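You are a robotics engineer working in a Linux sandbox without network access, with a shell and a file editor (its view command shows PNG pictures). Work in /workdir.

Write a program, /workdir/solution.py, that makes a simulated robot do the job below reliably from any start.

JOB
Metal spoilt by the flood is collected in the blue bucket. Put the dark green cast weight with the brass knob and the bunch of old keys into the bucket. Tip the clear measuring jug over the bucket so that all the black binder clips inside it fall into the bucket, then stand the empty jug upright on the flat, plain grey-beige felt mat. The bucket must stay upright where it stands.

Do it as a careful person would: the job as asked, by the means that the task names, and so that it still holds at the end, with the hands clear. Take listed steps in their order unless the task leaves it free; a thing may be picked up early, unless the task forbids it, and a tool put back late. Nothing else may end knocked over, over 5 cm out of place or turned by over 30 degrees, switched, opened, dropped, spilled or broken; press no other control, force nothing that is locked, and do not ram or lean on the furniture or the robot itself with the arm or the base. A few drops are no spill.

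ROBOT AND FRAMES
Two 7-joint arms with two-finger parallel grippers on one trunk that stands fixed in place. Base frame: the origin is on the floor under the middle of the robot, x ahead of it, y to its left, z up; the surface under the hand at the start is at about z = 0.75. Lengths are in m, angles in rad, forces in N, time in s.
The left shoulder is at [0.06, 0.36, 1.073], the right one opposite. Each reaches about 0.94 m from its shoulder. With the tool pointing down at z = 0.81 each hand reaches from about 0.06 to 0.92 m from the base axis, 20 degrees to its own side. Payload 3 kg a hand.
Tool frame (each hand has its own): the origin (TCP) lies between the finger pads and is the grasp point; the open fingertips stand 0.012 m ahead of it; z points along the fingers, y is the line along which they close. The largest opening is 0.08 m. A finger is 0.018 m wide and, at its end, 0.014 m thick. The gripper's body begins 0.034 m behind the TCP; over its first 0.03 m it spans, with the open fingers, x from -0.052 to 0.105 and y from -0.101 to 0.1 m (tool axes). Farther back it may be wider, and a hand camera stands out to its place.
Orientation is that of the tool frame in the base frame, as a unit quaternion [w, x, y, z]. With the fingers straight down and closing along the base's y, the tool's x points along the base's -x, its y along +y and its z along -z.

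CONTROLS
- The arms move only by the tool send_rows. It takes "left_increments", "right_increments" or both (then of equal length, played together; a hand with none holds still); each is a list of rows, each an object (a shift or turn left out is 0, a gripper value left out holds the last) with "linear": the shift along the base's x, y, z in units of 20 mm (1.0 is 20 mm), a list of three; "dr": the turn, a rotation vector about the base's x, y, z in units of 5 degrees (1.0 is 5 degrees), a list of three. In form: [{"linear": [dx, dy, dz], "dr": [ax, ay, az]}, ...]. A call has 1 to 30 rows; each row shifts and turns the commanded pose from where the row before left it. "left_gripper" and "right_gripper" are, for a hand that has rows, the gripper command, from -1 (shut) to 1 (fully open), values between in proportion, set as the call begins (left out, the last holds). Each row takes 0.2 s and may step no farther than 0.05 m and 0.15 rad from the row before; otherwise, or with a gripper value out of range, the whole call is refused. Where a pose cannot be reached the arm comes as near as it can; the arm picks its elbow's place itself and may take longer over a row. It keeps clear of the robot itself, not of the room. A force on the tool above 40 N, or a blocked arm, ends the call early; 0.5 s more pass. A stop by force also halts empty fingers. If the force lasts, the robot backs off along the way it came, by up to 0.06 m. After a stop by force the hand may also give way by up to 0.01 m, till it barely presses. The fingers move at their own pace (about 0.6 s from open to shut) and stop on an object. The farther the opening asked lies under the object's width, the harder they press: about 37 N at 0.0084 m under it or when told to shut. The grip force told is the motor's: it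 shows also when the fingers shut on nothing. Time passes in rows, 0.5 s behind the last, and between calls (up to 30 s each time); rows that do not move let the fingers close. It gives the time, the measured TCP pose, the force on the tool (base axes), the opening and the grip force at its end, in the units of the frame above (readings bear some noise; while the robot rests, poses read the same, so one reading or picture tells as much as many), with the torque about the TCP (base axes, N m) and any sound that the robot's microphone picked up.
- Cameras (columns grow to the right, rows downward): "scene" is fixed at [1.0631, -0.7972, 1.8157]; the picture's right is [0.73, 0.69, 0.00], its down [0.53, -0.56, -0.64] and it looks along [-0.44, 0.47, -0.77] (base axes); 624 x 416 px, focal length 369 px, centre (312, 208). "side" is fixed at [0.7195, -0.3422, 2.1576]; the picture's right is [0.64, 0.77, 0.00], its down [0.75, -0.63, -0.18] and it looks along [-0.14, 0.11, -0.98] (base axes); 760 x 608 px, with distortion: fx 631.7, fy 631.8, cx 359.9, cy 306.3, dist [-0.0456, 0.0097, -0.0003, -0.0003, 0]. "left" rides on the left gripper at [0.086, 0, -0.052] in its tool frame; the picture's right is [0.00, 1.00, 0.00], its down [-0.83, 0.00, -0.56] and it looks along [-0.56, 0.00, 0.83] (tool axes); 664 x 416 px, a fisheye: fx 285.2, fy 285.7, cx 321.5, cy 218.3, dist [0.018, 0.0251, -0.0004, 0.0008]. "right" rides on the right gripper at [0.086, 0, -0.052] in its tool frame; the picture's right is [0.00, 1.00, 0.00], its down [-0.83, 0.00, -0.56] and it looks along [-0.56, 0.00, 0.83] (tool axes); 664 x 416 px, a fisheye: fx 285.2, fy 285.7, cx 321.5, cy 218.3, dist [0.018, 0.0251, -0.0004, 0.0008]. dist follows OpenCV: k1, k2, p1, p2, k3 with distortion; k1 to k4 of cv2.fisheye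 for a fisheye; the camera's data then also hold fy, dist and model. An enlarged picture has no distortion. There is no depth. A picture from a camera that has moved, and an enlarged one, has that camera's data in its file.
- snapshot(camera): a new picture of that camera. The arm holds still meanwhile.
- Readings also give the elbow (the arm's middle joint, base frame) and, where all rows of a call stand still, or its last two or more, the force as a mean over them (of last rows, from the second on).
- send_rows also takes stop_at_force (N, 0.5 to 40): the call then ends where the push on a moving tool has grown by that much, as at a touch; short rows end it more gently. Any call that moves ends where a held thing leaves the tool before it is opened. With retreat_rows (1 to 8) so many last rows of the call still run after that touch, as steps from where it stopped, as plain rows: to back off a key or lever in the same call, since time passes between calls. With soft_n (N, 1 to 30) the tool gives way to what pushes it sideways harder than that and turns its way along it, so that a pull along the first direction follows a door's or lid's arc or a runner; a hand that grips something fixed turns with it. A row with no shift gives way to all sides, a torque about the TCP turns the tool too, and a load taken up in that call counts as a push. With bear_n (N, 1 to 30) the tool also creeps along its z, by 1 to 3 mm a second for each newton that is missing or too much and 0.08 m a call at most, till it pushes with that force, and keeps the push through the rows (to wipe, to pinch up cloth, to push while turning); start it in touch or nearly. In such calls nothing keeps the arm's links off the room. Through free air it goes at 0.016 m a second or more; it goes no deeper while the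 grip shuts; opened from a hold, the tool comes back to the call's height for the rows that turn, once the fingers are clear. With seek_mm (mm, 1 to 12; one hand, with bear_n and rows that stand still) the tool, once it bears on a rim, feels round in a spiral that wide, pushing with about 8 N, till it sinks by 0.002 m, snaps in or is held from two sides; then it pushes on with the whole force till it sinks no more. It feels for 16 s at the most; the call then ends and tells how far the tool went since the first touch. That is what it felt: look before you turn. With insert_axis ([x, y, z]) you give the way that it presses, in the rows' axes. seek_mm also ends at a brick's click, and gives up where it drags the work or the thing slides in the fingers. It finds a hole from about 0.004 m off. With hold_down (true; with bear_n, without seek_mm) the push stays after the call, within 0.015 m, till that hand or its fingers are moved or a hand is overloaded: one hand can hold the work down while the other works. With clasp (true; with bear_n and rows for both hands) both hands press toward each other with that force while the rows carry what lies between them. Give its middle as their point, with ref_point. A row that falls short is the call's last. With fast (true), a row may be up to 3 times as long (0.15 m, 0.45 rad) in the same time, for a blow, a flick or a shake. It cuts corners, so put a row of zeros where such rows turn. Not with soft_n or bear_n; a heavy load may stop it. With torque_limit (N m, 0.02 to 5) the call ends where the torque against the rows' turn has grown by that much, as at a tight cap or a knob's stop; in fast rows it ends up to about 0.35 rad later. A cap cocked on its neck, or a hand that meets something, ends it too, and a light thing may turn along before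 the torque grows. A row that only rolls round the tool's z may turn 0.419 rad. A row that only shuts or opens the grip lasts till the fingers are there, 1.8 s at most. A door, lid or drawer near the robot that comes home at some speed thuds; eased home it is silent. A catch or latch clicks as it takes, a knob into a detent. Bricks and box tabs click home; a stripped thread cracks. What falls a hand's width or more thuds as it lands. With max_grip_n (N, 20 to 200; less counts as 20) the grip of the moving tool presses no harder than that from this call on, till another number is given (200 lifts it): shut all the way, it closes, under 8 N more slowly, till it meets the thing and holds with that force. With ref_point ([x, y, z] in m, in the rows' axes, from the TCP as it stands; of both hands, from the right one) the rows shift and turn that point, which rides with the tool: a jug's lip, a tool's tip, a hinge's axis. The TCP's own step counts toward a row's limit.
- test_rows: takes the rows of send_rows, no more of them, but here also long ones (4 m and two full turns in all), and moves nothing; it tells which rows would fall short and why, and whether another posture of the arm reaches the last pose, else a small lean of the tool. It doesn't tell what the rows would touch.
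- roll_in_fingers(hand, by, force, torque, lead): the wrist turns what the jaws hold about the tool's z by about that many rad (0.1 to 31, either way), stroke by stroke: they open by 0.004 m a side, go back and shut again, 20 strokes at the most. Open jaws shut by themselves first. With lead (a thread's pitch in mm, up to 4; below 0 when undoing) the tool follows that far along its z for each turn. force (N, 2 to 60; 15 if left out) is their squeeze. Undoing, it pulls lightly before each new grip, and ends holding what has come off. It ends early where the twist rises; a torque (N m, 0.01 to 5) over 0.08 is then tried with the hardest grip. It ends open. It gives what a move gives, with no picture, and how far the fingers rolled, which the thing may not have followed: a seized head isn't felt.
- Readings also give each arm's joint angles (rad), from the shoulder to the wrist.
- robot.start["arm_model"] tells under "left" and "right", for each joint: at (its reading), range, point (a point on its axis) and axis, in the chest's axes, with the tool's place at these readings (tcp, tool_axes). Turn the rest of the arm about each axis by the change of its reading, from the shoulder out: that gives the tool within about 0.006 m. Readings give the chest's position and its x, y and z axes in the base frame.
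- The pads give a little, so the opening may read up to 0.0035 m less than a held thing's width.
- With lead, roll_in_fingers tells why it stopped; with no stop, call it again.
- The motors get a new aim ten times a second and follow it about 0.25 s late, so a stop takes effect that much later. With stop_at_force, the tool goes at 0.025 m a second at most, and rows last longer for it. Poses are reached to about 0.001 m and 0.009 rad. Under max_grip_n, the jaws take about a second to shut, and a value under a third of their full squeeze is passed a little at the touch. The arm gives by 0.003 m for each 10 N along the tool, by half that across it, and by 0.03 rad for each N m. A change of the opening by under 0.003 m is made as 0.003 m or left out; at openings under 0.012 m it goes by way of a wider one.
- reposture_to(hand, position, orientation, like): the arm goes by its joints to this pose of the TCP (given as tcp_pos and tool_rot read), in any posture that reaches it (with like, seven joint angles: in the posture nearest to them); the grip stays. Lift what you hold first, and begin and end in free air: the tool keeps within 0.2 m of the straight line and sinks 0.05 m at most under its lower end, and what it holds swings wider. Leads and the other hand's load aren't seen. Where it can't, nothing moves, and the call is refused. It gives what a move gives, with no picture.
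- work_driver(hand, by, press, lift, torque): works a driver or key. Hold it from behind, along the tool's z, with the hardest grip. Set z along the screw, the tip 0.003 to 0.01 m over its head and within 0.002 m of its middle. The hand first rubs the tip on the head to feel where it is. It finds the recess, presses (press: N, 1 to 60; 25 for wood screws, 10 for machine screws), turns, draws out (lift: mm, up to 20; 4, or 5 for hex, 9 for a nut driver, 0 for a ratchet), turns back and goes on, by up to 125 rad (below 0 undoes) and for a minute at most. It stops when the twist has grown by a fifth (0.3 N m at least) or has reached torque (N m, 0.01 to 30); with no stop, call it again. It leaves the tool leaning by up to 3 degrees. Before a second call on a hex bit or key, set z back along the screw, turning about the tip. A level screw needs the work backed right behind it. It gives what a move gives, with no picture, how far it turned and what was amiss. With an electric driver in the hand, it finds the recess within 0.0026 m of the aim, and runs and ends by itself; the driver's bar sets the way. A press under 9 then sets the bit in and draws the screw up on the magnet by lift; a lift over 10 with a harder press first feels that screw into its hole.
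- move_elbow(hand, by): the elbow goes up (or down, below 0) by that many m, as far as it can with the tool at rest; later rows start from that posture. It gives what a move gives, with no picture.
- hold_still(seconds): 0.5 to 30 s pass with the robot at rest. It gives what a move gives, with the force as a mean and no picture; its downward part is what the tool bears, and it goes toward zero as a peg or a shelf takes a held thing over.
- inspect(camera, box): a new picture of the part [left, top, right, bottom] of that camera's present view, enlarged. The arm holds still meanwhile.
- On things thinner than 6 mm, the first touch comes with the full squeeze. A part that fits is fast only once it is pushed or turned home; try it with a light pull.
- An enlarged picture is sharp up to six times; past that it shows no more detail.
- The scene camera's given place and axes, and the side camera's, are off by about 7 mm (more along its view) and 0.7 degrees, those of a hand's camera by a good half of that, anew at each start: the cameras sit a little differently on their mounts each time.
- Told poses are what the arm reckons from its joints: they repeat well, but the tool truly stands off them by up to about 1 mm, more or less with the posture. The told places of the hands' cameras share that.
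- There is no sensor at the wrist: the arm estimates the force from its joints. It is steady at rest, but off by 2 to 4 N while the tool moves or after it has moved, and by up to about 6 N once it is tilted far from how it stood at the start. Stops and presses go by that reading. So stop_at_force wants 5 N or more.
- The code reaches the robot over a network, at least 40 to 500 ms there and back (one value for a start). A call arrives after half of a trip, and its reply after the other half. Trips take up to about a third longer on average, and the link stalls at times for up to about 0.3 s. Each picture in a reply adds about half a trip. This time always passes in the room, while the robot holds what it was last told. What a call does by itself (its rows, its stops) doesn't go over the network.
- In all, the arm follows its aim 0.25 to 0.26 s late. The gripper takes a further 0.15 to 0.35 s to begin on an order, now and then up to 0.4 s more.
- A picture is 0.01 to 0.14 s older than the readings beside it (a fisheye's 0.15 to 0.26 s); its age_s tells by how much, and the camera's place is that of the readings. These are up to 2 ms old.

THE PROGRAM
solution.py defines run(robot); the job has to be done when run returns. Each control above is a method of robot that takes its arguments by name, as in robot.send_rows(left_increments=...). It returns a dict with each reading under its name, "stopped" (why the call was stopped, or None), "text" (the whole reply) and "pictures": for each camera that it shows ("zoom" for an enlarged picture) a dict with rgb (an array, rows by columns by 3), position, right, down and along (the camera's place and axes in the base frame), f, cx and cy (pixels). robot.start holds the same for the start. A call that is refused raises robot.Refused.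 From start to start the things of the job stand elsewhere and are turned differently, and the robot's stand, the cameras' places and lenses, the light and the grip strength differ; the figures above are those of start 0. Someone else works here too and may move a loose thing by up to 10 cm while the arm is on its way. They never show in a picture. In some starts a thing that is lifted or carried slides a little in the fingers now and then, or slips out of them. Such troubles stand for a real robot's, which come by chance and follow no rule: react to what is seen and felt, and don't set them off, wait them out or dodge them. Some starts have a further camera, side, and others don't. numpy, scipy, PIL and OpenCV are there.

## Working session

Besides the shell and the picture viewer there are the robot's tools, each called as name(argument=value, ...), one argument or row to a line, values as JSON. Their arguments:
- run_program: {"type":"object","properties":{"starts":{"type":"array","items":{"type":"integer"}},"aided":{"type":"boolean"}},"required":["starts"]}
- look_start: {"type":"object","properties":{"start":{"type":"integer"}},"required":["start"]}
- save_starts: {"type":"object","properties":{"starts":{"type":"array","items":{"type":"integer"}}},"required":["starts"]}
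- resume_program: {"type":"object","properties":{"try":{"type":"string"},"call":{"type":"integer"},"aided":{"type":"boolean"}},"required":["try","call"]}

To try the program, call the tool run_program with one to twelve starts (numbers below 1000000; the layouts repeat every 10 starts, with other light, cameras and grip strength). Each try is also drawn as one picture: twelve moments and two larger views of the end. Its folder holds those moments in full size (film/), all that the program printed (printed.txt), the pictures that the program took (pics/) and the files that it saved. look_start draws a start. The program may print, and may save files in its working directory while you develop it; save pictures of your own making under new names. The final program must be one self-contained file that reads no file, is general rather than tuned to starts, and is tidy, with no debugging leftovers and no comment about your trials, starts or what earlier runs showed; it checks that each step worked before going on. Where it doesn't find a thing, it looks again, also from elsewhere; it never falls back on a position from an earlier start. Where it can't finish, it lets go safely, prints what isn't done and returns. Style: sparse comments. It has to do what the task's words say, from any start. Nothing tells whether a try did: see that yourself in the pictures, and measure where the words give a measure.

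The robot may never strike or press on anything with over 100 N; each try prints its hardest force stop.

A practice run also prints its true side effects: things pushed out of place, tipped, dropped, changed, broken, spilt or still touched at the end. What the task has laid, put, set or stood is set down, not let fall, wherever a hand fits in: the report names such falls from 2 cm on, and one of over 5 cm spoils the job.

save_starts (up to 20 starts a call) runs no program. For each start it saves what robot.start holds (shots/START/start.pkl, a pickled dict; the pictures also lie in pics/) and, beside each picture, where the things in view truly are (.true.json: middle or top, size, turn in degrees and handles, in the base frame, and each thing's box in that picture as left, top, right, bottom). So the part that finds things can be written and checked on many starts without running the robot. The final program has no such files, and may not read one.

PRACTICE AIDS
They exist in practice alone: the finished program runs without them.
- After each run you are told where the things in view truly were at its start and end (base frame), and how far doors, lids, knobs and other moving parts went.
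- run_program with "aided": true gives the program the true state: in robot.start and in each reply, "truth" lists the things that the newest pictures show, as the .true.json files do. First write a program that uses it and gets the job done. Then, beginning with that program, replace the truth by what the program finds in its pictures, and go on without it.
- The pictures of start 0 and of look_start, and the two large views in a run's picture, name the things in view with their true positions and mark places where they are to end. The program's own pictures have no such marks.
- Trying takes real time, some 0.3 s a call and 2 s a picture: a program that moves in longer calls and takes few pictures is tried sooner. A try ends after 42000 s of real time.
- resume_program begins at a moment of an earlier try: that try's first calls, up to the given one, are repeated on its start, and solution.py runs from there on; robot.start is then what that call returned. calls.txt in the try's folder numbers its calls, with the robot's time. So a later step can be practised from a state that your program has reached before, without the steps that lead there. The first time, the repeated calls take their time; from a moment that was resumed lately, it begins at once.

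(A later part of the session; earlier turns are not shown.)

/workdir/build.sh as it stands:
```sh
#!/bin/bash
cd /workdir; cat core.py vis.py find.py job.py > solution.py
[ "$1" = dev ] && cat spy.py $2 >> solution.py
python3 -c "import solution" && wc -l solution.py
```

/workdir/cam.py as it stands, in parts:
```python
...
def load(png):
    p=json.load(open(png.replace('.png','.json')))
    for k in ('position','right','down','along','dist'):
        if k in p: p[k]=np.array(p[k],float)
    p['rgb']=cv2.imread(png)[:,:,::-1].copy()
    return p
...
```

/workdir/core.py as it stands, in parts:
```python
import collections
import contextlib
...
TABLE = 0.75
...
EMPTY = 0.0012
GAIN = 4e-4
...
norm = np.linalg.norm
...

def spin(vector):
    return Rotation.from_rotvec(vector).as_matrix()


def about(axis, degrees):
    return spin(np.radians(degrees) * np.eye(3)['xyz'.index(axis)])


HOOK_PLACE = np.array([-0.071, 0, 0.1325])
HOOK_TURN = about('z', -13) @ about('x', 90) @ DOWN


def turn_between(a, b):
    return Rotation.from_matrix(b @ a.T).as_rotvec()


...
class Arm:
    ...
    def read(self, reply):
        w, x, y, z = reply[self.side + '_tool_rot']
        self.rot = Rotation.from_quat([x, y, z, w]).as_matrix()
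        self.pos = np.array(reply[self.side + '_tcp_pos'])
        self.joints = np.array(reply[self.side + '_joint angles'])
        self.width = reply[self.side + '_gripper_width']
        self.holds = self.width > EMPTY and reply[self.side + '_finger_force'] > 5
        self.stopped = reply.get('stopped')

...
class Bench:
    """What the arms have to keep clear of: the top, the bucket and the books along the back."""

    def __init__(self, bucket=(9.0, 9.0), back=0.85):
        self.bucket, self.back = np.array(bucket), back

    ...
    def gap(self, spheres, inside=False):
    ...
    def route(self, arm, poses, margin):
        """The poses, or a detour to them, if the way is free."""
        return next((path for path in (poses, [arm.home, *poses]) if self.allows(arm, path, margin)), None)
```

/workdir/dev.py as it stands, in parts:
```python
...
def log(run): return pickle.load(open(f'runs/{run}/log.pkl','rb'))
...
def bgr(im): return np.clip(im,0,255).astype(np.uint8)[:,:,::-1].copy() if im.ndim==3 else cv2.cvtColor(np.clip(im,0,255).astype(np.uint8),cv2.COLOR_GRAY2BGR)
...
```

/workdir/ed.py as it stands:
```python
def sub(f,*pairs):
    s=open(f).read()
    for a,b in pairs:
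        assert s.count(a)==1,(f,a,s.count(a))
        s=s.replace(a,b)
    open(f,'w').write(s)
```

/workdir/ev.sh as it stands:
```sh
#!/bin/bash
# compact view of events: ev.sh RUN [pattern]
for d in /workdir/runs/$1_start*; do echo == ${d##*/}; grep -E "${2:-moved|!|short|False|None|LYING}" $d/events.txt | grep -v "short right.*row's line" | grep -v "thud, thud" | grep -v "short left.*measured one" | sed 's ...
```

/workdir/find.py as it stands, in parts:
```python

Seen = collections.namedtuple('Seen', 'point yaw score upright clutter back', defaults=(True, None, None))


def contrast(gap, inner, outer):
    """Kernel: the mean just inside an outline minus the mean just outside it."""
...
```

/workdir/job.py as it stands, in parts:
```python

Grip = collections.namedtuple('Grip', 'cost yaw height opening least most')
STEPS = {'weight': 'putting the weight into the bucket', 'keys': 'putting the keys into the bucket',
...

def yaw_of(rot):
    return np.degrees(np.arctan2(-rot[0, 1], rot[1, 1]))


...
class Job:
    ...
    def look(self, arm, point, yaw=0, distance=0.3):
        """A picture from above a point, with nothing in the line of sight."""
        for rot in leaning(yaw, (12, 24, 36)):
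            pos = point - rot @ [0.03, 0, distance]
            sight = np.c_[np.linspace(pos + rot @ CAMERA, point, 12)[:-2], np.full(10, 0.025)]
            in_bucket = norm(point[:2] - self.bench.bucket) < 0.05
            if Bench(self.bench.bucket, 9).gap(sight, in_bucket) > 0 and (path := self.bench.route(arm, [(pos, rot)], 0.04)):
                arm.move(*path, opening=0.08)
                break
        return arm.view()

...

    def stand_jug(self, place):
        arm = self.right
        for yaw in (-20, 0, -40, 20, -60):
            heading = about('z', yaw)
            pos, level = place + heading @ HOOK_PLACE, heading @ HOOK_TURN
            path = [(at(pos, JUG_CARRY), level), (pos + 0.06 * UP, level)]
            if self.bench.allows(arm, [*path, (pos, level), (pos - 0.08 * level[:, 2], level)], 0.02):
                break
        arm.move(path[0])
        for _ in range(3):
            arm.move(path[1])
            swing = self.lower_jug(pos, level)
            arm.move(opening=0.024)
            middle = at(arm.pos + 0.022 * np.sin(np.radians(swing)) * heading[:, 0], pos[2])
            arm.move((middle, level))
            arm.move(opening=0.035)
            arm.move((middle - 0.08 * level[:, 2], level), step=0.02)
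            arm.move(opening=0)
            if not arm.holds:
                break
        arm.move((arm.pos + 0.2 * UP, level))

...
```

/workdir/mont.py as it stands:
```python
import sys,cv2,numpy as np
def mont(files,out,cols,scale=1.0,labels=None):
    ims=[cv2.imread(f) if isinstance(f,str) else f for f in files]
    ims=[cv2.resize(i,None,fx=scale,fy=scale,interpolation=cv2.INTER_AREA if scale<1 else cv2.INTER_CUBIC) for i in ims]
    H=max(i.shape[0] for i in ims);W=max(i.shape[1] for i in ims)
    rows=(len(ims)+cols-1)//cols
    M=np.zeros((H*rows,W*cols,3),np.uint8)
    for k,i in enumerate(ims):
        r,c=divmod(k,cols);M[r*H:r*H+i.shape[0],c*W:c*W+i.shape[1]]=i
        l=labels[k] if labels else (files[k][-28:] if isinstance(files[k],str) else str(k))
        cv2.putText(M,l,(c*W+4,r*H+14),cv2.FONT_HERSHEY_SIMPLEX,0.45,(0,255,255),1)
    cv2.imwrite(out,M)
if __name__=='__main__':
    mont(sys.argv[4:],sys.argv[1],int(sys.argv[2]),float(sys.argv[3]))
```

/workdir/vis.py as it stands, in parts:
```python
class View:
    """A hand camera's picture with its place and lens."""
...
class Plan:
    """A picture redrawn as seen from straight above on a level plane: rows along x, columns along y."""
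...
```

```bash
cd /workdir
./ev.sh 030 "moved|!|short|False|None|LYING|posture" 175; echo; grep -h -E "hook_jug|stand_jug|short right.*row's line" runs/030_*/events.txt | cut -c1-75 | awk '/hook_jug/{printf "\n%s %s | ",$3,$4} /short/{printf "%s ", $7} /stand_jug/{printf " tilt %s",$3}'
```

```text
== 030_start60
  20    #9 find_weight (0.04,) [0.607 0.372] y7 s0.68 LYING err [-13.  -1.]
  27   posture left off 0.010 gap 0.056 -> 0.056 [0.6206 0.3742 0.796 ] [ 0.197  0.522 -0.206  2.157  0.232  0.487 -0.185]
  77   posture left off 0.010 gap 0.111 -> 0.110 [0.7232 0.4523 0.762 ] [ 0.33   0.923 -0.527  1.653  0.634  0.745 -0.421]
  96   !  6 (left hand): the held thing left the tool [] L [0.608, 0.0054, 0.8799]
 191   reposture left [0.281, -0.511, -0.466, 2.056, -0.223, 1.553, -0.129]
== 030_start61
  29   posture left off 0.011 gap 0.055 -> 0.054 [0.5698 0.4106 0.7955] [ 0.019  0.422 -0.103  2.339  0.113  0.382 -0.178]
  38    #10 find_bucket (0.11,) None
  81   posture left off 0.010 gap 0.102 -> 0.100 [0.7864 0.5826 0.7619] [ 0.037  1.192 -0.539  1.114  0.609  0.984  0.922]
  89   !  7 (left hand): the held thing left the tool ['heard: thud'] L [0.6897, 0.1214, 1.0917]
 137   ! None ['heard: thud'] L [0.6608, 0.4683, 1.3458] R [0.6812, 0.1019, 1.176]
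== 030_start62
  31   posture left off 0.010 gap 0.083 -> 0.080 [0.3988 0.3953 0.7962] [-0.007  0.138 -0.072  2.885  0.101  0.115 -0.175]
  38   !  7 (left hand): the held thing left the tool ['heard: thud'] L [0.4348, 0.3197, 1.0871]
  41 deliver False 
  69   posture left off 0.012 gap 0.041 -> 0.035 [0.4261 0.329  0.7953] [ 0.216  0.183 -0.099  2.801  0.141  0.164 -0.543]
  79    #18 find_bucket (0.11,) None
 121   short left [0.7316 0.5592 0.7626] for [0.732 0.559 0.762] row's line, as far along as the tool got [ 0.161  1.007 -0.552  1.499  0.651  0.82  -0.061]
 130    #29 find_bucket (0.11,) None
 138   !  6 (left hand): the held thing left the tool [] L [0.5434, 0.0929, 0.9009]
 222   reposture right [-0.035, -0.459, -0.239, 2.061, -0.101, 1.531, -0.248]
 245   reposture left [0.101, -0.48, -0.339, 2.063, -0.155, 1.531, -0.197]
== 030_start63
   0    #1 find_bucket (0.35,) None
  33   posture left off 0.009 gap 0.022 -> 0.021 [0.6175 0.4463 0.7963] [-0.086  0.517 -0.063  2.154  0.08   0.471  1.098]
  85   posture left off 0.009 gap 0.106 -> 0.105 [0.7935 0.6222 0.7626] [-0.208  1.218 -0.25   0.942  0.276  1.007  0.18 ]
 148   ! None ['heard: thud'] L [0.6346, 0.5742, 1.3415] R [0.705, 0.1571, 1.1749]
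== 030_start64
  32   posture left off 0.011 gap 0.115 -> 0.117 [0.4344 0.235  0.7959] [ 0.169  0.225  0.124  2.723 -0.12   0.195  0.412]
  42    #10 find_bucket (0.11,) None
  54   moved bucket [0.657, 0.15] 90.0 -> [0.647, 0.15] 90.0 L [0.6623, 0.1509, 0.8804] R [0.4502, -0.4999, 1.2499]
  61   posture left off 0.012 gap 0.342 -> 0.341 [0.6814 0.1508 1.2051] [ 0.185  0.335  0.182  1.279 -0.061  1.532  0.356]
  84   moved bunch of keys [0.767, 0.505] -140.0 -> [0.793, 0.456] -145.0 L [0.766, 0.5055, 0.8216]
  84   moved bunch of keys [0.793, 0.456] -145.0 -> [0.806, 0.431] -153.0 L None R None
  90 pick (False, 0.0659) 
 128   posture left off 0.010 gap 0.041 -> 0.038 [0.8063 0.4311 0.7652] [ 0.271  1.079 -0.559  1.625 -0.73  -0.262 -1.892]
 130   moved bunch of keys [0.806, 0.431] -153.0 -> [0.798, 0.426] -134.0 L [0.806, 0.4303, 0.766]
 136   !  7 (left hand): the held thing left the tool ['heard: thud'] L [0.7703, 0.4254, 1.0476]
 140 deliver False 
 178   posture left off 0.009 gap 0.021 -> 0.023 [0.7106 0.4937 0.7617] [-0.133  0.806 -0.075  1.714  0.091  0.623 -0.082]
 188    #35 find_bucket (0.11,) None
== 030_start65
  12    #4 find_weight (0.35,) [0.722 0.196] y90 s0.65 LYING err [-0. -2.]
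  36   posture left off 0.010 gap 0.025 -> 0.021 [0.7213 0.1994 0.7956] [ 0.169  0.785  0.04   1.639  0.262  0.749 -1.833]
  92   posture left off 0.009 gap 0.057 -> 0.057 [0.8283 0.2831 0.7621] [ 0.393  1.237 -0.518  1.004  0.579  1.025 -0.415]
  95   !  2 (left hand): the held thing left the tool [] L [0.8292, 0.2828, 0.8202] R [0.4504, -0.4999, 1.2498]
 102 deliver False 
 110   reposture left [0.435, -0.559, -0.569, 2.054, -0.291, 1.569, -0.059]
 133   posture left off 0.010 gap 0.065 -> 0.067 [0.8251 0.287  0.7621] [ 0.323  1.183 -0.38   1.051  0.428  0.972 -0.298]
 146   !  3 (left hand): the held thing left the tool ['heard: thud'] L [0.6711, -0.0769, 1.0081] R [0.4503, -0.4998, 1.2498]
== 030_start66
  30   posture left off 0.010 gap 0.038 -> 0.036 [0.535  0.247  0.7964] [ 0.428  0.382 -0.168  2.419  0.185  0.347 -0.426]
  84   posture left off 0.011 gap 0.029 -> 0.021 [0.6935 0.2389 0.7653] [ 0.457  1.094 -0.501  1.23   0.651  1.466  0.162]
  86   moved bunch of keys [0.695, 0.24] -175.0 -> [0.689, 0.248] 163.0 L [0.6953, 0.2386, 0.7694]
 210   reposture left [0.436, -0.557, -0.572, 2.051, -0.291, 1.574, -0.068]
== 030_start67
  34   posture left off 0.012 gap 0.030 -> 0.029 [0.5813 0.3233 0.7954] [ 0.26   0.447 -0.168  2.3    0.175  0.403 -0.052]
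  44    #10 find_bucket (0.11,) None
  56   ! None ['heard: thud'] L [0.6313, 0.0255, 0.8809]
 104    #21 find_bucket (0.11,) None
 240   reposture left [0.279, -0.513, -0.466, 2.059, -0.223, 1.55, -0.131]
== 030_start68
   0    #0 find_bucket (0.35,) None
  33   posture left off 0.009 gap 0.060 -> 0.059 [0.6492 0.5229 0.7963] [-0.082  0.623 -0.185  1.963  0.206  0.572 -0.403]
  43    #10 find_bucket (0.11,) None
  55   moved bucket [0.711, 0.157] 159.0 -> [0.704, 0.149] 159.0 L [0.7184, 0.1569, 0.8799]
  96    #21 find_bucket (0.11,) None
== 030_start69
  23   moved bench weight [0.421, 0.438] -10.0 -> [0.446, 0.387] -3.0 L [0.4224, 0.438, 0.8551]
  23   moved bench weight [0.446, 0.387] -3.0 -> [0.454, 0.374] -3.0 L None R None
  23    #9 find_weight (0.04,) None
  24   moved bench weight [0.454, 0.374] -3.0 -> [0.461, 0.36] -3.0 L [0.4227, 0.4391, 0.8562]
  27 pick (False, 0.0599) 
  50   posture left off 0.010 gap 0.049 -> 0.048 [0.4617 0.3604 0.7965] [ 0.157  0.234 -0.127  2.698  0.127  0.211 -0.354]
  59    #16 find_bucket (0.11,) None
 100   posture left off 0.010 gap 0.028 -> 0.024 [0.6998 0.4931 0.7627] [ 0.155  0.833 -0.382  1.745  0.469  0.656 -0.888]
 110    #27 find_bucket (0.11,) None
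 208   reposture right [0.442, -0.56, -0.574, 2.054, -0.295, 1.571, -0.063]
== 030_start76
  31   posture left off 0.014 gap 0.044 -> 0.044 [0.5366 0.2478 0.795 ] [ 0.375  0.386 -0.124  2.416  0.124  0.342 -0.115]
  37   !  4 (left hand): the held thing left the tool [] L [0.5345, 0.2561, 0.9772] R [0.4507, -0.4998, 1.2496]
  41 deliver False 
  72   posture left off 0.010 gap 0.045 -> 0.045 [0.5351 0.2509 0.7961] [ 0.403  0.38  -0.152  2.421  0.162  0.347  0.113]
  74   !  2 (left hand): the held thing left the tool [] L [0.5351, 0.2502, 0.855] R [0.4503, -0.4996, 1.2498]
  81 deliver False 
 106   moved bench weight [0.535, 0.25] -133.0 -> [0.505, 0.197] -132.0 L [0.5357, 0.2504, 0.8565] R [0.4504, -0.4994, 1.2495]
 110 pick (False, 0.0597) 
 138   posture left off 0.010 gap 0.040 -> 0.037 [0.5064 0.1962 0.7958] [ 0.576  0.363 -0.19   2.461  0.222  0.328 -0.592]
 148    #32 find_bucket (0.11,) None
 196   short left [0.6962 0.2409 0.7649] for [0.696 0.24  0.764] row's line, as far along as the tool got [ 0.714  0.923 -0.681  1.761  1.318  0.948  0.962]
 205    #43 find_bucket (0.11,) None
 322   reposture left [0.436, -0.559, -0.574, 2.054, -0.288, 1.571, -0.066]
== 030_start78
  29   posture left off 0.011 gap 0.051 -> 0.049 [0.6493 0.5218 0.7956] [ 0.002  0.635 -0.267  1.962  0.283  0.579 -0.456]
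  79   posture left off 0.010 gap 0.029 -> 0.025 [0.7906 0.5364 0.7623] [ 0.182  1.208 -0.661  1.164  0.749  1.004  0.97 ]


(True, 0.0098) | 0.8885] 0.8884]  tilt 0
(True, 0.0096) | 0.888 0.888  tilt 0
(True, 0.0097) | 0.8878] 0.8877]  tilt 0
(True, 0.0098) | 0.8877] 0.8875]  tilt 0
(True, 0.01) | 0.8873] 0.8873]  tilt 0
(True, 0.0101) | 0.8888] 0.8884]  tilt 0
(True, 0.01) | 0.8883] 0.8883]  tilt 0
(True, 0.0124) | 0.9238] 0.9236] 0.8903] 0.8887]  tilt 0
(True, 0.0101) | 0.8887] 0.8887]  tilt 0
(True, 0.0095) | 0.8878] 0.8878]  tilt 0
(True, 0.0097) | 0.8881] 0.8881]  tilt 0
(True, 0.0097) | 0.8879] 0.8879]  tilt 0
```

```bash
cd /workdir && python3 - <<'E'
exec(open('dev.py').read())
import json
for s in range(10):
    T_={}
    for f in glob.glob(f'shots/{s}/pics/*.true.json')+glob.glob(f'shots/{s+10}/pics/*.true.json'):
        d=json.load(open(f)); d=d if isinstance(d,list) else next(v for v in d.values() if isinstance(v,list))
        for t in d: T_[t['name']]=np.array(t['centre'][:2])
    for f in glob.glob(f'runs/030_start6{s}/log.pkl'):
        for l in pickle.load(open(f,'rb')): pass
    if 'eraser' not in T_: print(s,'no eraser',list(T_)); continue
    b=T_['bucket']; e=T_['eraser']; out=[]
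    for n in ('bench weight','bunch of keys'):
        p=T_[n]; own=np.degrees(np.arctan2(*(p-b)[::-1])); g=b+.25*about('z',np.clip(own%360,105,125))[:2,0]
        P=np.vstack([np.linspace(p,g,40),np.linspace(g,b,40)]); d=norm(P-e,axis=1); out.append('%s %.3f at %d'%(n[-6:],d.min(),d.argmin()))
    print(s,e,b,*out)
E
```

```text
0 no eraser ['bench weight', 'bucket', 'bunch of keys', 'measuring jug', 'binder clip', 'pressing felt', 'bucket handle']
1 no eraser ['bench weight', 'bucket', 'bunch of keys', 'measuring jug', 'binder clip', 'pressing felt']
2 no eraser ['bench weight', 'bucket', 'bunch of keys', 'measuring jug', 'binder clip', 'pressing felt', 'bucket handle']
3 no eraser ['bench weight', 'bucket', 'bunch of keys', 'measuring jug', 'binder clip', 'pressing felt']
4 no eraser ['bench weight', 'bucket', 'bunch of keys', 'measuring jug', 'binder clip', 'pressing felt']
5 no eraser ['bench weight', 'bucket', 'bunch of keys', 'measuring jug', 'binder clip', 'pressing felt', 'bucket handle']
6 no eraser ['bench weight', 'bucket', 'bunch of keys', 'measuring jug', 'binder clip', 'pressing felt', 'bucket handle']
7 no eraser ['bench weight', 'bucket', 'bunch of keys', 'measuring jug', 'binder clip', 'pressing felt', 'bucket handle']
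8 no eraser ['bench weight', 'bucket', 'bunch of keys', 'measuring jug', 'binder clip', 'pressing felt', 'bucket handle']
9 no eraser ['bench weight', 'bucket', 'bunch of keys', 'measuring jug', 'binder clip', 'pressing felt', 'bucket handle']
```

```bash
cd /workdir && python3 - <<'E'
exec(open('dev.py').read())
ims=[]
for s in range(10):
    L=log('030_start6%d'%s); l=L[4]; v=View(l['pic'],l['rot'],l['width'])
    l2=L[2]
    p=Plan(v,np.array([.6,.42,TABLE]),.36,.0024); im=bgr(np.exp(p.log)*p.seen[...,None])
    T_={t['name']:np.array(t['centre'][:2]) for t in l['truth']}; b=T_['bucket']
    px=lambda q:(int((q[1]-.06)/.0024),int((q[0]-.24)/.0024))
    for n,c in (('bench weight',(0,255,0)),('bunch of keys',(0,255,255))):
        q=T_[n]; own=np.degrees(np.arctan2(*(q-b)[::-1])); g=b+.25*about('z',np.clip(own%360,105,125))[:2,0]
        cv2.line(im,px(q),px(g),c,1); cv2.line(im,px(g),px(b),c,1)
    cv2.putText(im,str(s),(5,20),0,.7,(255,255,255),2); ims.append(im)
cv2.imwrite('m1.png',np.vstack([np.hstack(ims[:5]),np.hstack(ims[5:])]))
E
```

```text
(no output)
```

View /workdir/m1.png

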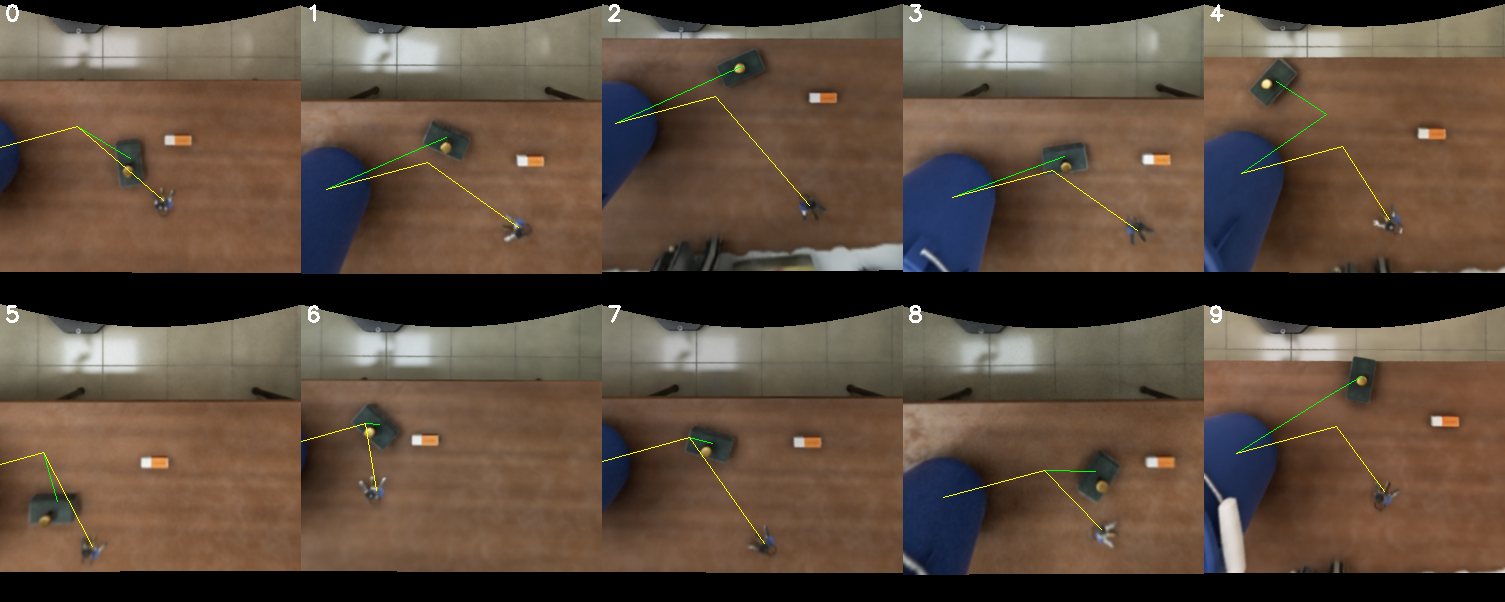

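```bash
cd /workdir && python3 - <<'E'
from ed import sub
s=open('core.py').read()
a=s.index('import collections'); b=s.index('def spin')
head='''"""Puts the weight and the keys into the bucket with the left hand; empties the jug and stands it with the right."""
import collections
import contextlib
import itertools

import cv2
import numpy as np
from numpy.linalg import norm
from scipy.spatial.transform import Rotation

STEPS = {'weight': 'putting the weight into the bucket', 'keys': 'putting the keys into the bucket',
         'clips': 'tipping the clips into the bucket', 'jug': 'standing the empty jug on the mat'}

TABLE = 0.75
RIM = 1.015
CARRY = RIM + 0.077
JUG_CARRY = RIM + 0.21
FAR = 9.0
BENT_ELBOW = 0.72
SHUT_WIDTH = 0.0012
LEAST_GAIN = 4e-4
UP = np.array([0.0, 0.0, 1.0])
DOWN = np.diag([-1.0, 1.0, -1.0])
CAMERA = np.array([0.086, 0, -0.052])

# The tool's pose on the handle, from the foot of a jug whose spout points along x.
HOOK_PLACE = np.array([-0.071, 0, 0.1325])
HOOK_TURN = Rotation.from_euler('xz', (90, -13), degrees=True).as_matrix() @ DOWN

# Spheres (x, y, z, radius) round the gripper's body, in the tool frame.
HAND = np.array(
    [(x, y, z, 0.004) for x, z in ((-0.02, -0.039), (0.02, -0.039), (-0.026, -0.075), (0.026, -0.075))
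     for y in np.linspace(-0.099, 0.099, 7)]
    + [(x, y, z, 0.004) for x, z in ((-0.049, -0.05), (-0.049, -0.083), (0.08, -0.04), (0.102, -0.052), (0.095, -0.075))
       for y in (-0.014, 0.014)]
    + [(0, 0, -0.135, 0.06), (0, 0, -0.2, 0.052), (0, 0, -0.24, 0.052)])

Seen = collections.namedtuple('Seen', 'point yaw score upright clutter back', defaults=(True, None, None))
Grip = collections.namedtuple('Grip', 'cost yaw height opening least most')


'''
open('core.py','w').write(head+s[b:])
sub('core.py',('''HOOK_PLACE = np.array([-0.071, 0, 0.1325])
HOOK_TURN = about('z', -13) @ about('x', 90) @ DOWN


def turn''','def turn'),('self.width > EMPTY','self.width > SHUT_WIDTH'),('bucket=(9.0, 9.0)','bucket=(FAR, FAR)'))
sub('find.py',('''Seen = collections.namedtuple('Seen', 'point yaw score upright clutter back', defaults=(True, None, None))


''',''))
s=open('job.py').read()
a=s.index('Grip = collections'); b=s.index('def yaw_of')
s=(s[:a]+s[b:]).replace('+ GAIN','+ LEAST_GAIN')
open('job.py','w').write(s)
sub('job.py',('''            if Bench(self.bench.bucket, 9).gap(sight, in_bucket) > 0 and (path := self.bench.route(arm, [(pos, rot)], 0.04)):
''','''            open_sight = Bench(self.bench.bucket, FAR).gap(sight, in_bucket) > 0
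            if open_sight and (path := self.bench.route(arm, [(pos, rot)], 0.04)):
'''),
('''    def stand_jug(self, place):
''','''    def stand_jug(self, place):
        """Sets the jug down, draws the finger out level, and shuts the jaws to feel that the handle is gone."""
'''))
E
./build.sh; awk 'length>120{print FILENAME": "FNR": "length}' solution.py; python3 - <<'E'
import solution as S, numpy as np, ast, re
print(np.abs(S.HOOK_TURN - S.about('z',-13)@S.about('x',90)@S.DOWN).max())
src=open('/workdir/solution.py').read(); t=ast.parse(src)
names=[n.name for n in ast.walk(t) if isinstance(n,(ast.FunctionDef,ast.ClassDef))]+[n.id for a in t.body if isinstance(a,ast.Assign) for n in a.targets]
print('unused:',[n for n in names if len(re.findall(r'\b%s\b'%n,src))<2])
print(re.findall(r'\n{4,}|[^\n]\n\n?(?=def |class )',src)[:5])
E
grep -n "#" solution.py; sed -n '/^def yaw_of/,/def find_bucket(self/p' solution.py; sed -n '/def empty_jug/,/def work/p' solution.py
```

```text
811 solution.py
2.220446049250313e-16
unused: []
[]
26:# The tool's pose on the handle, from the foot of a jug whose spout points along x.
30:# Spheres (x, y, z, radius) round the gripper's body, in the tool frame.
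584:        if not Bench(self.bench.bucket, seen.back).allows(arm, way_in[-3:], 0.002):  # the elbow picks its own place
def yaw_of(rot):
    return np.degrees(np.arctan2(-rot[0, 1], rot[1, 1]))


def leaning(yaw, leans):
    """The tool pointing down at that yaw, then leant ever more to all sides."""
    upright = about('z', yaw) @ DOWN
    yield upright
    for lean, way in itertools.product(leans, range(0, 360, 45)):
        yield about('z', way) @ about('y', lean) @ about('z', -way) @ upright


def cancel_mount_error(sightings):
    """Where a thing truly is, from its apparent places under different turns of the hand."""
    rows, places = [], []
    for view, point in sightings:
        ray = point - view.eye
        rows.append(np.c_[np.eye(2), (np.eye(3) - np.outer(ray / ray[2], UP))[:2] @ view.tool])
        places.append(point[:2])
    small = np.c_[np.zeros((3, 2)), 0.08 * np.eye(3)]
    fit = np.linalg.lstsq(np.vstack([*rows, small]), np.r_[np.ravel(places), 0, 0, 0], rcond=None)[0]
    return fit[:2], norm(fit[2:])


class Job:
    def __init__(self, robot):
        self.robot, self.bench = robot, Bench()
        self.left, self.right = Arm(robot, 'left', shoulder_swing=1.2), Arm(robot, 'right')
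        self.done, self.last_pick, self.jug_foot = {}, None, None

    def look(self, arm, point, yaw=0, distance=0.3):
        """A picture from above a point, with nothing in the line of sight."""
        for rot in leaning(yaw, (12, 24, 36)):
            pos = point - rot @ [0.03, 0, distance]
            sight = np.c_[np.linspace(pos + rot @ CAMERA, point, 12)[:-2], np.full(10, 0.025)]
            in_bucket = norm(point[:2] - self.bench.bucket) < 0.05
            open_sight = Bench(self.bench.bucket, FAR).gap(sight, in_bucket) > 0
            if open_sight and (path := self.bench.route(arm, [(pos, rot)], 0.04)):
                arm.move(*path, opening=0.08)
                break
        return arm.view()

    def survey(self, arm, find, spots):
        for spot in spots:
            arm.go_home()
            yield find(self.look(arm, at(spot, TABLE), distance=0.42), np.add(spot, (0.16, 0)), 0.35)

    def search(self, arm, find, spots, guess=None):
        """Looks from one spot after another and measures the first thing that stands a closer look."""
        for seen in itertools.chain([guess], self.survey(arm, find, spots)):
            for _ in range(2):
                if seen and norm(seen.point[:2] - self.bench.bucket) > 0.1:
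                    seen, steady = self.measure(arm, find, seen)
                    if steady:
                        return seen
        return None

    def measure(self, arm, find, seen):
        sightings = []
        for yaw in (-90 if arm is self.left else 80, 0):
            wide = self.look(arm, seen.point, yaw)
            seen = find(wide, seen.point, 0.11)
            if seen is None or norm(seen.point[:2] - self.bench.bucket) < 0.1:
                return None, False
            view = arm.zoom(wide, seen.point, 0.125 if find is find_jug else 0.085)
            seen = find(view, seen.point, 0.015)
            if seen is None:
                return None, False
            sightings.append((view, seen.point))
        place, error = cancel_mount_error(sightings)
        return seen._replace(point=at(place, seen.point[2]), back=find_back(wide, place)), error < 0.016

    def find_bucket(self):
    def empty_jug(self):
        """Pours the jug out and stands it on the mat, until a look at it shows both."""
        arm, poured, guess = self.right, False, None
        spots = [(0.45, -0.4), (0.45, -0.15), (0.5, -0.7), (0.65, -0.35)]
        before = self.look_in_bucket()
        self.look(self.left, at(self.bench.bucket + (-0.06, 0.35), RIM), distance=0.33)
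        for tries_left in range(7, -1, -1):
            mat = next(filter(None, self.survey(arm, find_mat, spots)), None)
            jug = self.search(arm, find_jug, spots, guess)
            if jug is None:
                break
            inset = -1 if mat is None else -slab(*((jug.point - mat.point) @ about('z', mat.yaw))[:2], 0.2, 0.17)
            self.jug_foot = at(jug.point, TABLE + 0.005 * (inset > 0))
            empty = dark_area(arm.view(), self.jug_foot + 0.012 * UP, 0.04) < 2e-4 and poured
            self.done['jug'] = empty and inset > 0.055
            if self.done['jug'] or (empty and mat is None) or not tries_left:
                arm.go_home()
                self.done['clips'] = empty and self.look_in_bucket() > before + LEAST_GAIN
                break
            if self.hook_jug(jug):
                poured = empty or self.pour()
                place = mat.point if mat else self.jug_foot
                guess = jug._replace(point=at(place, jug.point[2]))
                if arm.holds:
                    self.stand_jug(place)

    def work(self):
```

run_program(
  starts=[2010,2111,2212,2313,2414,2515,2616,2717,2818,2919],
  aided=false,
)

```text
start 2010: the program ran to its end; ended at 207 s after 115 calls; force stops 0; side effects: none; picture: runs/031_start2010/film.png
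truly, at the start (base frame, m): bench weight middle [0.62, 0.373, 0.777], turned 7.0 degrees; bucket middle [0.608, 0.004, 0.882], turned -14.0 degrees; bunch of keys middle [0.722, 0.453, 0.753], turned -178.0 degrees; measuring jug middle [0.635, -0.292, 0.822], turned -180.0 degrees; binder clip middle [0.667, -0.292, 0.762], turned -90.0 degrees; binder clip middle [0.644, -0.292, 0.778], turned -90.0 degrees; pressing felt middle [0.544, -0.621, 0.752], turned 52.0 degrees; bucket handle middle [0.576, -0.125, 0.988], turned to 93.0 degrees (shut 93.0, open -93.0)
truly, at the end (base frame, m): bench weight middle [0.611, 0.015, 0.781], turned 9.0 degrees; bucket middle [0.609, 0.003, 0.882], turned -13.0 degrees; bunch of keys middle [0.608, 0.012, 0.811], turned -178.0 degrees; measuring jug middle [0.531, -0.619, 0.827], turned 160.0 degrees; binder clip middle [0.672, 0.053, 0.762], turned 24.0 degrees; binder clip middle [0.606, -0.052, 0.762], turned -41.0 degrees; pressing felt middle [0.544, -0.621, 0.752], turned 52.0 degrees
truly, parts that move: bucket handle turns from 93 (shut) to -93 (open) degrees: 93 at the start, 93 to 93 on the way, 93 at the end; wet hardback cover turns from 0 (shut) to 178 (open) degrees: -0 at the start, -0 to -0 on the way, -0 at the end
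Done.

start 2111: the program ran to its end; ended at 214 s after 114 calls; force stops 0; side effects: none; picture: runs/031_start2111/film.png
truly, at the start (base frame, m): bench weight middle [0.569, 0.41, 0.777], turned -114.0 degrees; bucket middle [0.694, 0.121, 0.882], turned 52.0 degrees; bunch of keys middle [0.787, 0.582, 0.753], turned -97.0 degrees; measuring jug middle [0.685, -0.168, 0.822], turned 180.0 degrees; binder clip middle [0.717, -0.168, 0.762], turned -90.0 degrees; binder clip middle [0.694, -0.168, 0.778], turned -90.0 degrees; pressing felt middle [0.685, -0.462, 0.752], turned 92.0 degrees
truly, at the end (base frame, m): bench weight middle [0.7, 0.128, 0.781], turned -114.0 degrees; bucket middle [0.694, 0.121, 0.882], turned 52.0 degrees; bunch of keys middle [0.7, 0.129, 0.811], turned -98.0 degrees; measuring jug middle [0.673, -0.462, 0.827], turned 160.0 degrees; binder clip middle [0.743, 0.075, 0.756], turned -132.0 degrees; binder clip middle [0.628, 0.132, 0.77], turned 140.0 degrees; pressing felt middle [0.685, -0.462, 0.752], turned 92.0 degrees
truly, parts that move: bucket handle turns from 93 (shut) to -93 (open) degrees: 93 at the start, 93 to 93 on the way, 93 at the end; wet hardback cover turns from 0 (shut) to 178 (open) degrees: -0 at the start, -0 to -0 on the way, -0 at the end
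Done.

start 2212: the program ran to its end; ended at 285 s after 163 calls; force stops 0; side effects: none; picture: runs/031_start2212/film.png
truly, at the start (base frame, m): bench weight middle [0.399, 0.395, 0.777], turned -66.0 degrees; bucket middle [0.537, 0.092, 0.882], turned -69.0 degrees; bunch of keys middle [0.732, 0.559, 0.753], turned 32.0 degrees; measuring jug middle [0.535, -0.192, 0.822], turned -180.0 degrees; binder clip middle [0.567, -0.192, 0.762], turned -90.0 degrees; binder clip middle [0.544, -0.192, 0.778], turned -90.0 degrees; pressing felt middle [0.494, -0.581, 0.752], turned -139.0 degrees; bucket handle middle [0.413, 0.045, 0.988], turned to 93.0 degrees (shut 93.0, open -93.0)
truly, at the end (base frame, m): bench weight middle [0.548, 0.096, 0.781], turned -65.0 degrees; bucket middle [0.548, 0.093, 0.882], turned -68.0 degrees; bunch of keys middle [0.62, 0.096, 0.757], turned 126.0 degrees; measuring jug middle [0.484, -0.575, 0.827], turned 159.0 degrees; binder clip middle [0.604, 0.057, 0.759], turned -69.0 degrees; binder clip middle [0.613, 0.051, 0.768], turned -8.0 degrees; pressing felt middle [0.494, -0.581, 0.752], turned -139.0 degrees
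truly, parts that move: bucket handle turns from 93 (shut) to -93 (open) degrees: 93 at the start, 93 to 93 on the way, 93 at the end
Done.

start 2313: the program ran to its end; ended at 206 s after 114 calls; force stops 0; side effects: none; picture: runs/031_start2313/film.png
truly, at the start (base frame, m): bench weight middle [0.616, 0.447, 0.777], turned 99.0 degrees; bucket middle [0.714, 0.178, 0.882], turned 141.0 degrees; bunch of keys middle [0.792, 0.622, 0.753], turned 34.0 degrees; measuring jug middle [0.685, -0.116, 0.822], turned -180.0 degrees; binder clip middle [0.717, -0.116, 0.762], turned -90.0 degrees; binder clip middle [0.694, -0.116, 0.778], turned -90.0 degrees; pressing felt middle [0.706, -0.422, 0.752], turned -120.0 degrees; bucket handle middle [0.798, 0.281, 0.988], turned to 93.0 degrees (shut 93.0, open -93.0)
truly, at the end (base frame, m): bench weight middle [0.714, 0.175, 0.781], turned 102.0 degrees; bucket middle [0.714, 0.178, 0.882], turned 141.0 degrees; bunch of keys middle [0.714, 0.179, 0.811], turned 36.0 degrees; measuring jug middle [0.688, -0.423, 0.827], turned 160.0 degrees; binder clip middle [0.755, 0.207, 0.762], turned -160.0 degrees; binder clip middle [0.775, 0.184, 0.763], turned -37.0 degrees; pressing felt middle [0.706, -0.422, 0.752], turned -120.0 degrees
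truly, parts that move: bucket handle turns from 93 (shut) to -93 (open) degrees: 93 at the start, 93 to 93 on the way, 93 at the end; wet hardback cover turns from 0 (shut) to 178 (open) degrees: -0 at the start, -0 to -0 on the way, -0 at the end
Done.

start 2414: the program ran to its end; ended at 230 s after 114 calls; force stops 0; side effects: none; picture: runs/031_start2414/film.png
truly, at the start (base frame, m): bench weight middle [0.436, 0.235, 0.777], turned -42.0 degrees; bucket middle [0.657, 0.15, 0.882], turned 90.0 degrees; bunch of keys middle [0.767, 0.505, 0.753], turned -140.0 degrees; measuring jug middle [0.622, -0.18, 0.822], turned -180.0 degrees; binder clip middle [0.654, -0.18, 0.762], turned -90.0 degrees; binder clip middle [0.631, -0.18, 0.778], turned -90.0 degrees; pressing felt middle [0.547, -0.482, 0.752], turned 67.0 degrees
truly, at the end (base frame, m): bench weight middle [0.661, 0.145, 0.781], turned -42.0 degrees; bucket middle [0.657, 0.152, 0.882], turned 90.0 degrees; bunch of keys middle [0.641, 0.165, 0.797], turned -125.0 degrees; measuring jug middle [0.541, -0.476, 0.827], turned 160.0 degrees; binder clip middle [0.675, 0.086, 0.775], turned 132.0 degrees; binder clip middle [0.734, 0.127, 0.779], turned -98.0 degrees; pressing felt middle [0.547, -0.482, 0.752], turned 67.0 degrees
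truly, parts that move: bucket handle turns from 93 (shut) to -93 (open) degrees: 93 at the start, 93 to 93 on the way, 93 at the end; wet hardback cover turns from 0 (shut) to 178 (open) degrees: -0 at the start, -0 to -0 on the way, -0 at the end
Done.

start 2515: the program ran to its end; ended at 187 s after 114 calls; force stops 0; side effects: none; picture: runs/031_start2515/film.png
truly, at the start (base frame, m): bench weight middle [0.722, 0.198, 0.777], turned -89.0 degrees; bucket middle [0.668, -0.078, 0.882], turned -32.0 degrees; bunch of keys middle [0.829, 0.281, 0.753], turned 160.0 degrees; measuring jug middle [0.685, -0.348, 0.822], turned -180.0 degrees; binder clip middle [0.717, -0.348, 0.762], turned -90.0 degrees; binder clip middle [0.694, -0.348, 0.778], turned -90.0 degrees; pressing felt middle [0.72, -0.541, 0.752], turned 12.0 degrees; bucket handle middle [0.598, -0.191, 0.988], turned to 93.0 degrees (shut 93.0, open -93.0)
truly, at the end (base frame, m): bench weight middle [0.658, -0.071, 0.781], turned -89.0 degrees; bucket middle [0.668, -0.078, 0.882], turned -32.0 degrees; bunch of keys middle [0.709, -0.023, 0.767], turned 163.0 degrees; measuring jug middle [0.711, -0.541, 0.827], turned 156.0 degrees; binder clip middle [0.593, -0.043, 0.779], turned 70.0 degrees; binder clip middle [0.685, -0.153, 0.762], turned 97.0 degrees; pressing felt middle [0.72, -0.541, 0.752], turned 12.0 degrees; bucket handle middle [0.598, -0.191, 0.988], turned to 93.0 degrees (shut 93.0, open -93.0)
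truly, parts that move: bucket handle turns from 93 (shut) to -93 (open) degrees: 93 at the start, 93 to 93 on the way, 93 at the end; wet hardback cover turns from 0 (shut) to 178 (open) degrees: -0 at the start, -0 to -0 on the way, -0 at the end
Done.

start 2616: the program ran to its end; ended at 187 s after 115 calls; force stops 0; side effects: none; picture: runs/031_start2616/film.png
truly, at the start (base frame, m): bench weight middle [0.536, 0.248, 0.777], turned -132.0 degrees; bucket middle [0.599, -0.026, 0.882], turned 98.0 degrees; bunch of keys middle [0.695, 0.24, 0.753], turned -175.0 degrees; measuring jug middle [0.635, -0.417, 0.822], turned 180.0 degrees; binder clip middle [0.667, -0.417, 0.762], turned -90.0 degrees; binder clip middle [0.643, -0.417, 0.778], turned -90.0 degrees; pressing felt middle [0.498, -0.641, 0.752], turned -83.0 degrees; bucket handle middle [0.73, -0.007, 0.988], turned to 93.0 degrees (shut 93.0, open -93.0)
truly, at the end (base frame, m): bench weight middle [0.589, -0.025, 0.781], turned -130.0 degrees; bucket middle [0.599, -0.026, 0.882], turned 98.0 degrees; bunch of keys middle [0.646, 0.024, 0.772], turned 63.0 degrees; measuring jug middle [0.486, -0.643, 0.827], turned 157.0 degrees; binder clip middle [0.586, -0.101, 0.762], turned 95.0 degrees; binder clip middle [0.62, -0.056, 0.762], turned 123.0 degrees; pressing felt middle [0.498, -0.641, 0.752], turned -83.0 degrees
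truly, parts that move: bucket handle turns from 93 (shut) to -93 (open) degrees: 93 at the start, 93 to 93 on the way, 93 at the end
Done.

start 2717: the program ran to its end; ended at 298 s after 171 calls; force stops 0; side effects: water jug tipped; eraser was pushed out of place; picture: runs/031_start2717/film.png
truly, at the start (base frame, m): bench weight middle [0.582, 0.324, 0.777], turned 74.0 degrees; bucket middle [0.632, 0.029, 0.882], turned 1.0 degrees; bunch of keys middle [0.822, 0.45, 0.753], turned -137.0 degrees; measuring jug middle [0.645, -0.23, 0.822], turned -180.0 degrees; binder clip middle [0.677, -0.23, 0.762], turned -90.0 degrees; binder clip middle [0.654, -0.23, 0.778], turned -90.0 degrees; pressing felt middle [0.595, -0.629, 0.752], turned 106.0 degrees; bucket handle middle [0.635, -0.104, 0.988], turned to 93.0 degrees (shut 93.0, open -93.0)
truly, at the end (base frame, m): bench weight middle [0.628, 0.037, 0.781], turned 75.0 degrees; bucket middle [0.632, 0.029, 0.882], turned 1.0 degrees; bunch of keys middle [0.557, 0.036, 0.757], turned -69.0 degrees; measuring jug middle [0.8, -0.354, 0.048], turned -51.0 degrees; binder clip middle [0.699, -0.003, 0.756], turned 7.0 degrees; binder clip middle [0.684, 0.082, 0.756], turned -132.0 degrees; pressing felt middle [0.595, -0.629, 0.752], turned 106.0 degrees
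truly, parts that move: bucket handle turns from 93 (shut) to -93 (open) degrees: 93 at the start, 93 to 93 on the way, 93 at the end; wet hardback cover turns from 0 (shut) to 178 (open) degrees: -0 at the start, -0 to -0 on the way, -0 at the end
Not done: tipping the clips into the bucket; standing the empty jug on the mat.

start 2818: the program ran to its end; ended at 200 s after 114 calls; force stops 0; side effects: none; picture: runs/031_start2818/film.png
truly, at the start (base frame, m): bench weight middle [0.648, 0.522, 0.777], turned -33.0 degrees; bucket middle [0.711, 0.157, 0.882], turned 159.0 degrees; bunch of keys middle [0.789, 0.537, 0.753], turned 85.0 degrees; measuring jug middle [0.685, -0.112, 0.822], turned 180.0 degrees; binder clip middle [0.717, -0.112, 0.762], turned -90.0 degrees; binder clip middle [0.694, -0.112, 0.778], turned -90.0 degrees; pressing felt middle [0.654, -0.498, 0.752], turned 82.0 degrees; bucket handle middle [0.759, 0.281, 0.988], turned to 93.0 degrees (shut 93.0, open -93.0)
truly, at the end (base frame, m): bench weight middle [0.715, 0.154, 0.781], turned -34.0 degrees; bucket middle [0.71, 0.156, 0.882], turned 159.0 degrees; bunch of keys middle [0.711, 0.158, 0.811], turned 83.0 degrees; measuring jug middle [0.644, -0.491, 0.827], turned 160.0 degrees; binder clip middle [0.721, 0.086, 0.77], turned -158.0 degrees; binder clip middle [0.765, 0.217, 0.779], turned -29.0 degrees; pressing felt middle [0.654, -0.498, 0.752], turned 82.0 degrees
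truly, parts that move: bucket handle turns from 93 (shut) to -93 (open) degrees: 93 at the start, 93 to 93 on the way, 93 at the end
Done.

start 2919: the program ran to its end; ended at 204 s after 129 calls; force stops 0; side effects: none; picture: runs/031_start2919/film.png
truly, at the start (base frame, m): bench weight middle [0.421, 0.438, 0.777], turned -10.0 degrees; bucket middle [0.606, 0.137, 0.882], turned -171.0 degrees; bunch of keys middle [0.698, 0.493, 0.753], turned 155.0 degrees; measuring jug middle [0.585, -0.144, 0.822], turned 180.0 degrees; binder clip middle [0.617, -0.144, 0.762], turned -90.0 degrees; binder clip middle [0.594, -0.144, 0.778], turned -90.0 degrees; pressing felt middle [0.503, -0.503, 0.752], turned 162.0 degrees; bucket handle middle [0.586, 0.268, 0.988], turned to 93.0 degrees (shut 93.0, open -93.0)
truly, at the end (base frame, m): bench weight middle [0.603, 0.134, 0.781], turned -5.0 degrees; bucket middle [0.606, 0.137, 0.882], turned -171.0 degrees; bunch of keys middle [0.605, 0.134, 0.811], turned 155.0 degrees; measuring jug middle [0.496, -0.497, 0.827], turned 158.0 degrees; binder clip middle [0.626, 0.211, 0.762], turned 43.0 degrees; binder clip middle [0.665, 0.103, 0.779], turned 55.0 degrees; pressing felt middle [0.503, -0.503, 0.752], turned 162.0 degrees; bucket handle middle [0.586, 0.268, 0.988], turned to 93.0 degrees (shut 93.0, open -93.0)
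truly, parts that move: bucket handle turns from 93 (shut) to -93 (open) degrees: 93 at the start, 93 to 93 on the way, 93 at the end
Done.
```

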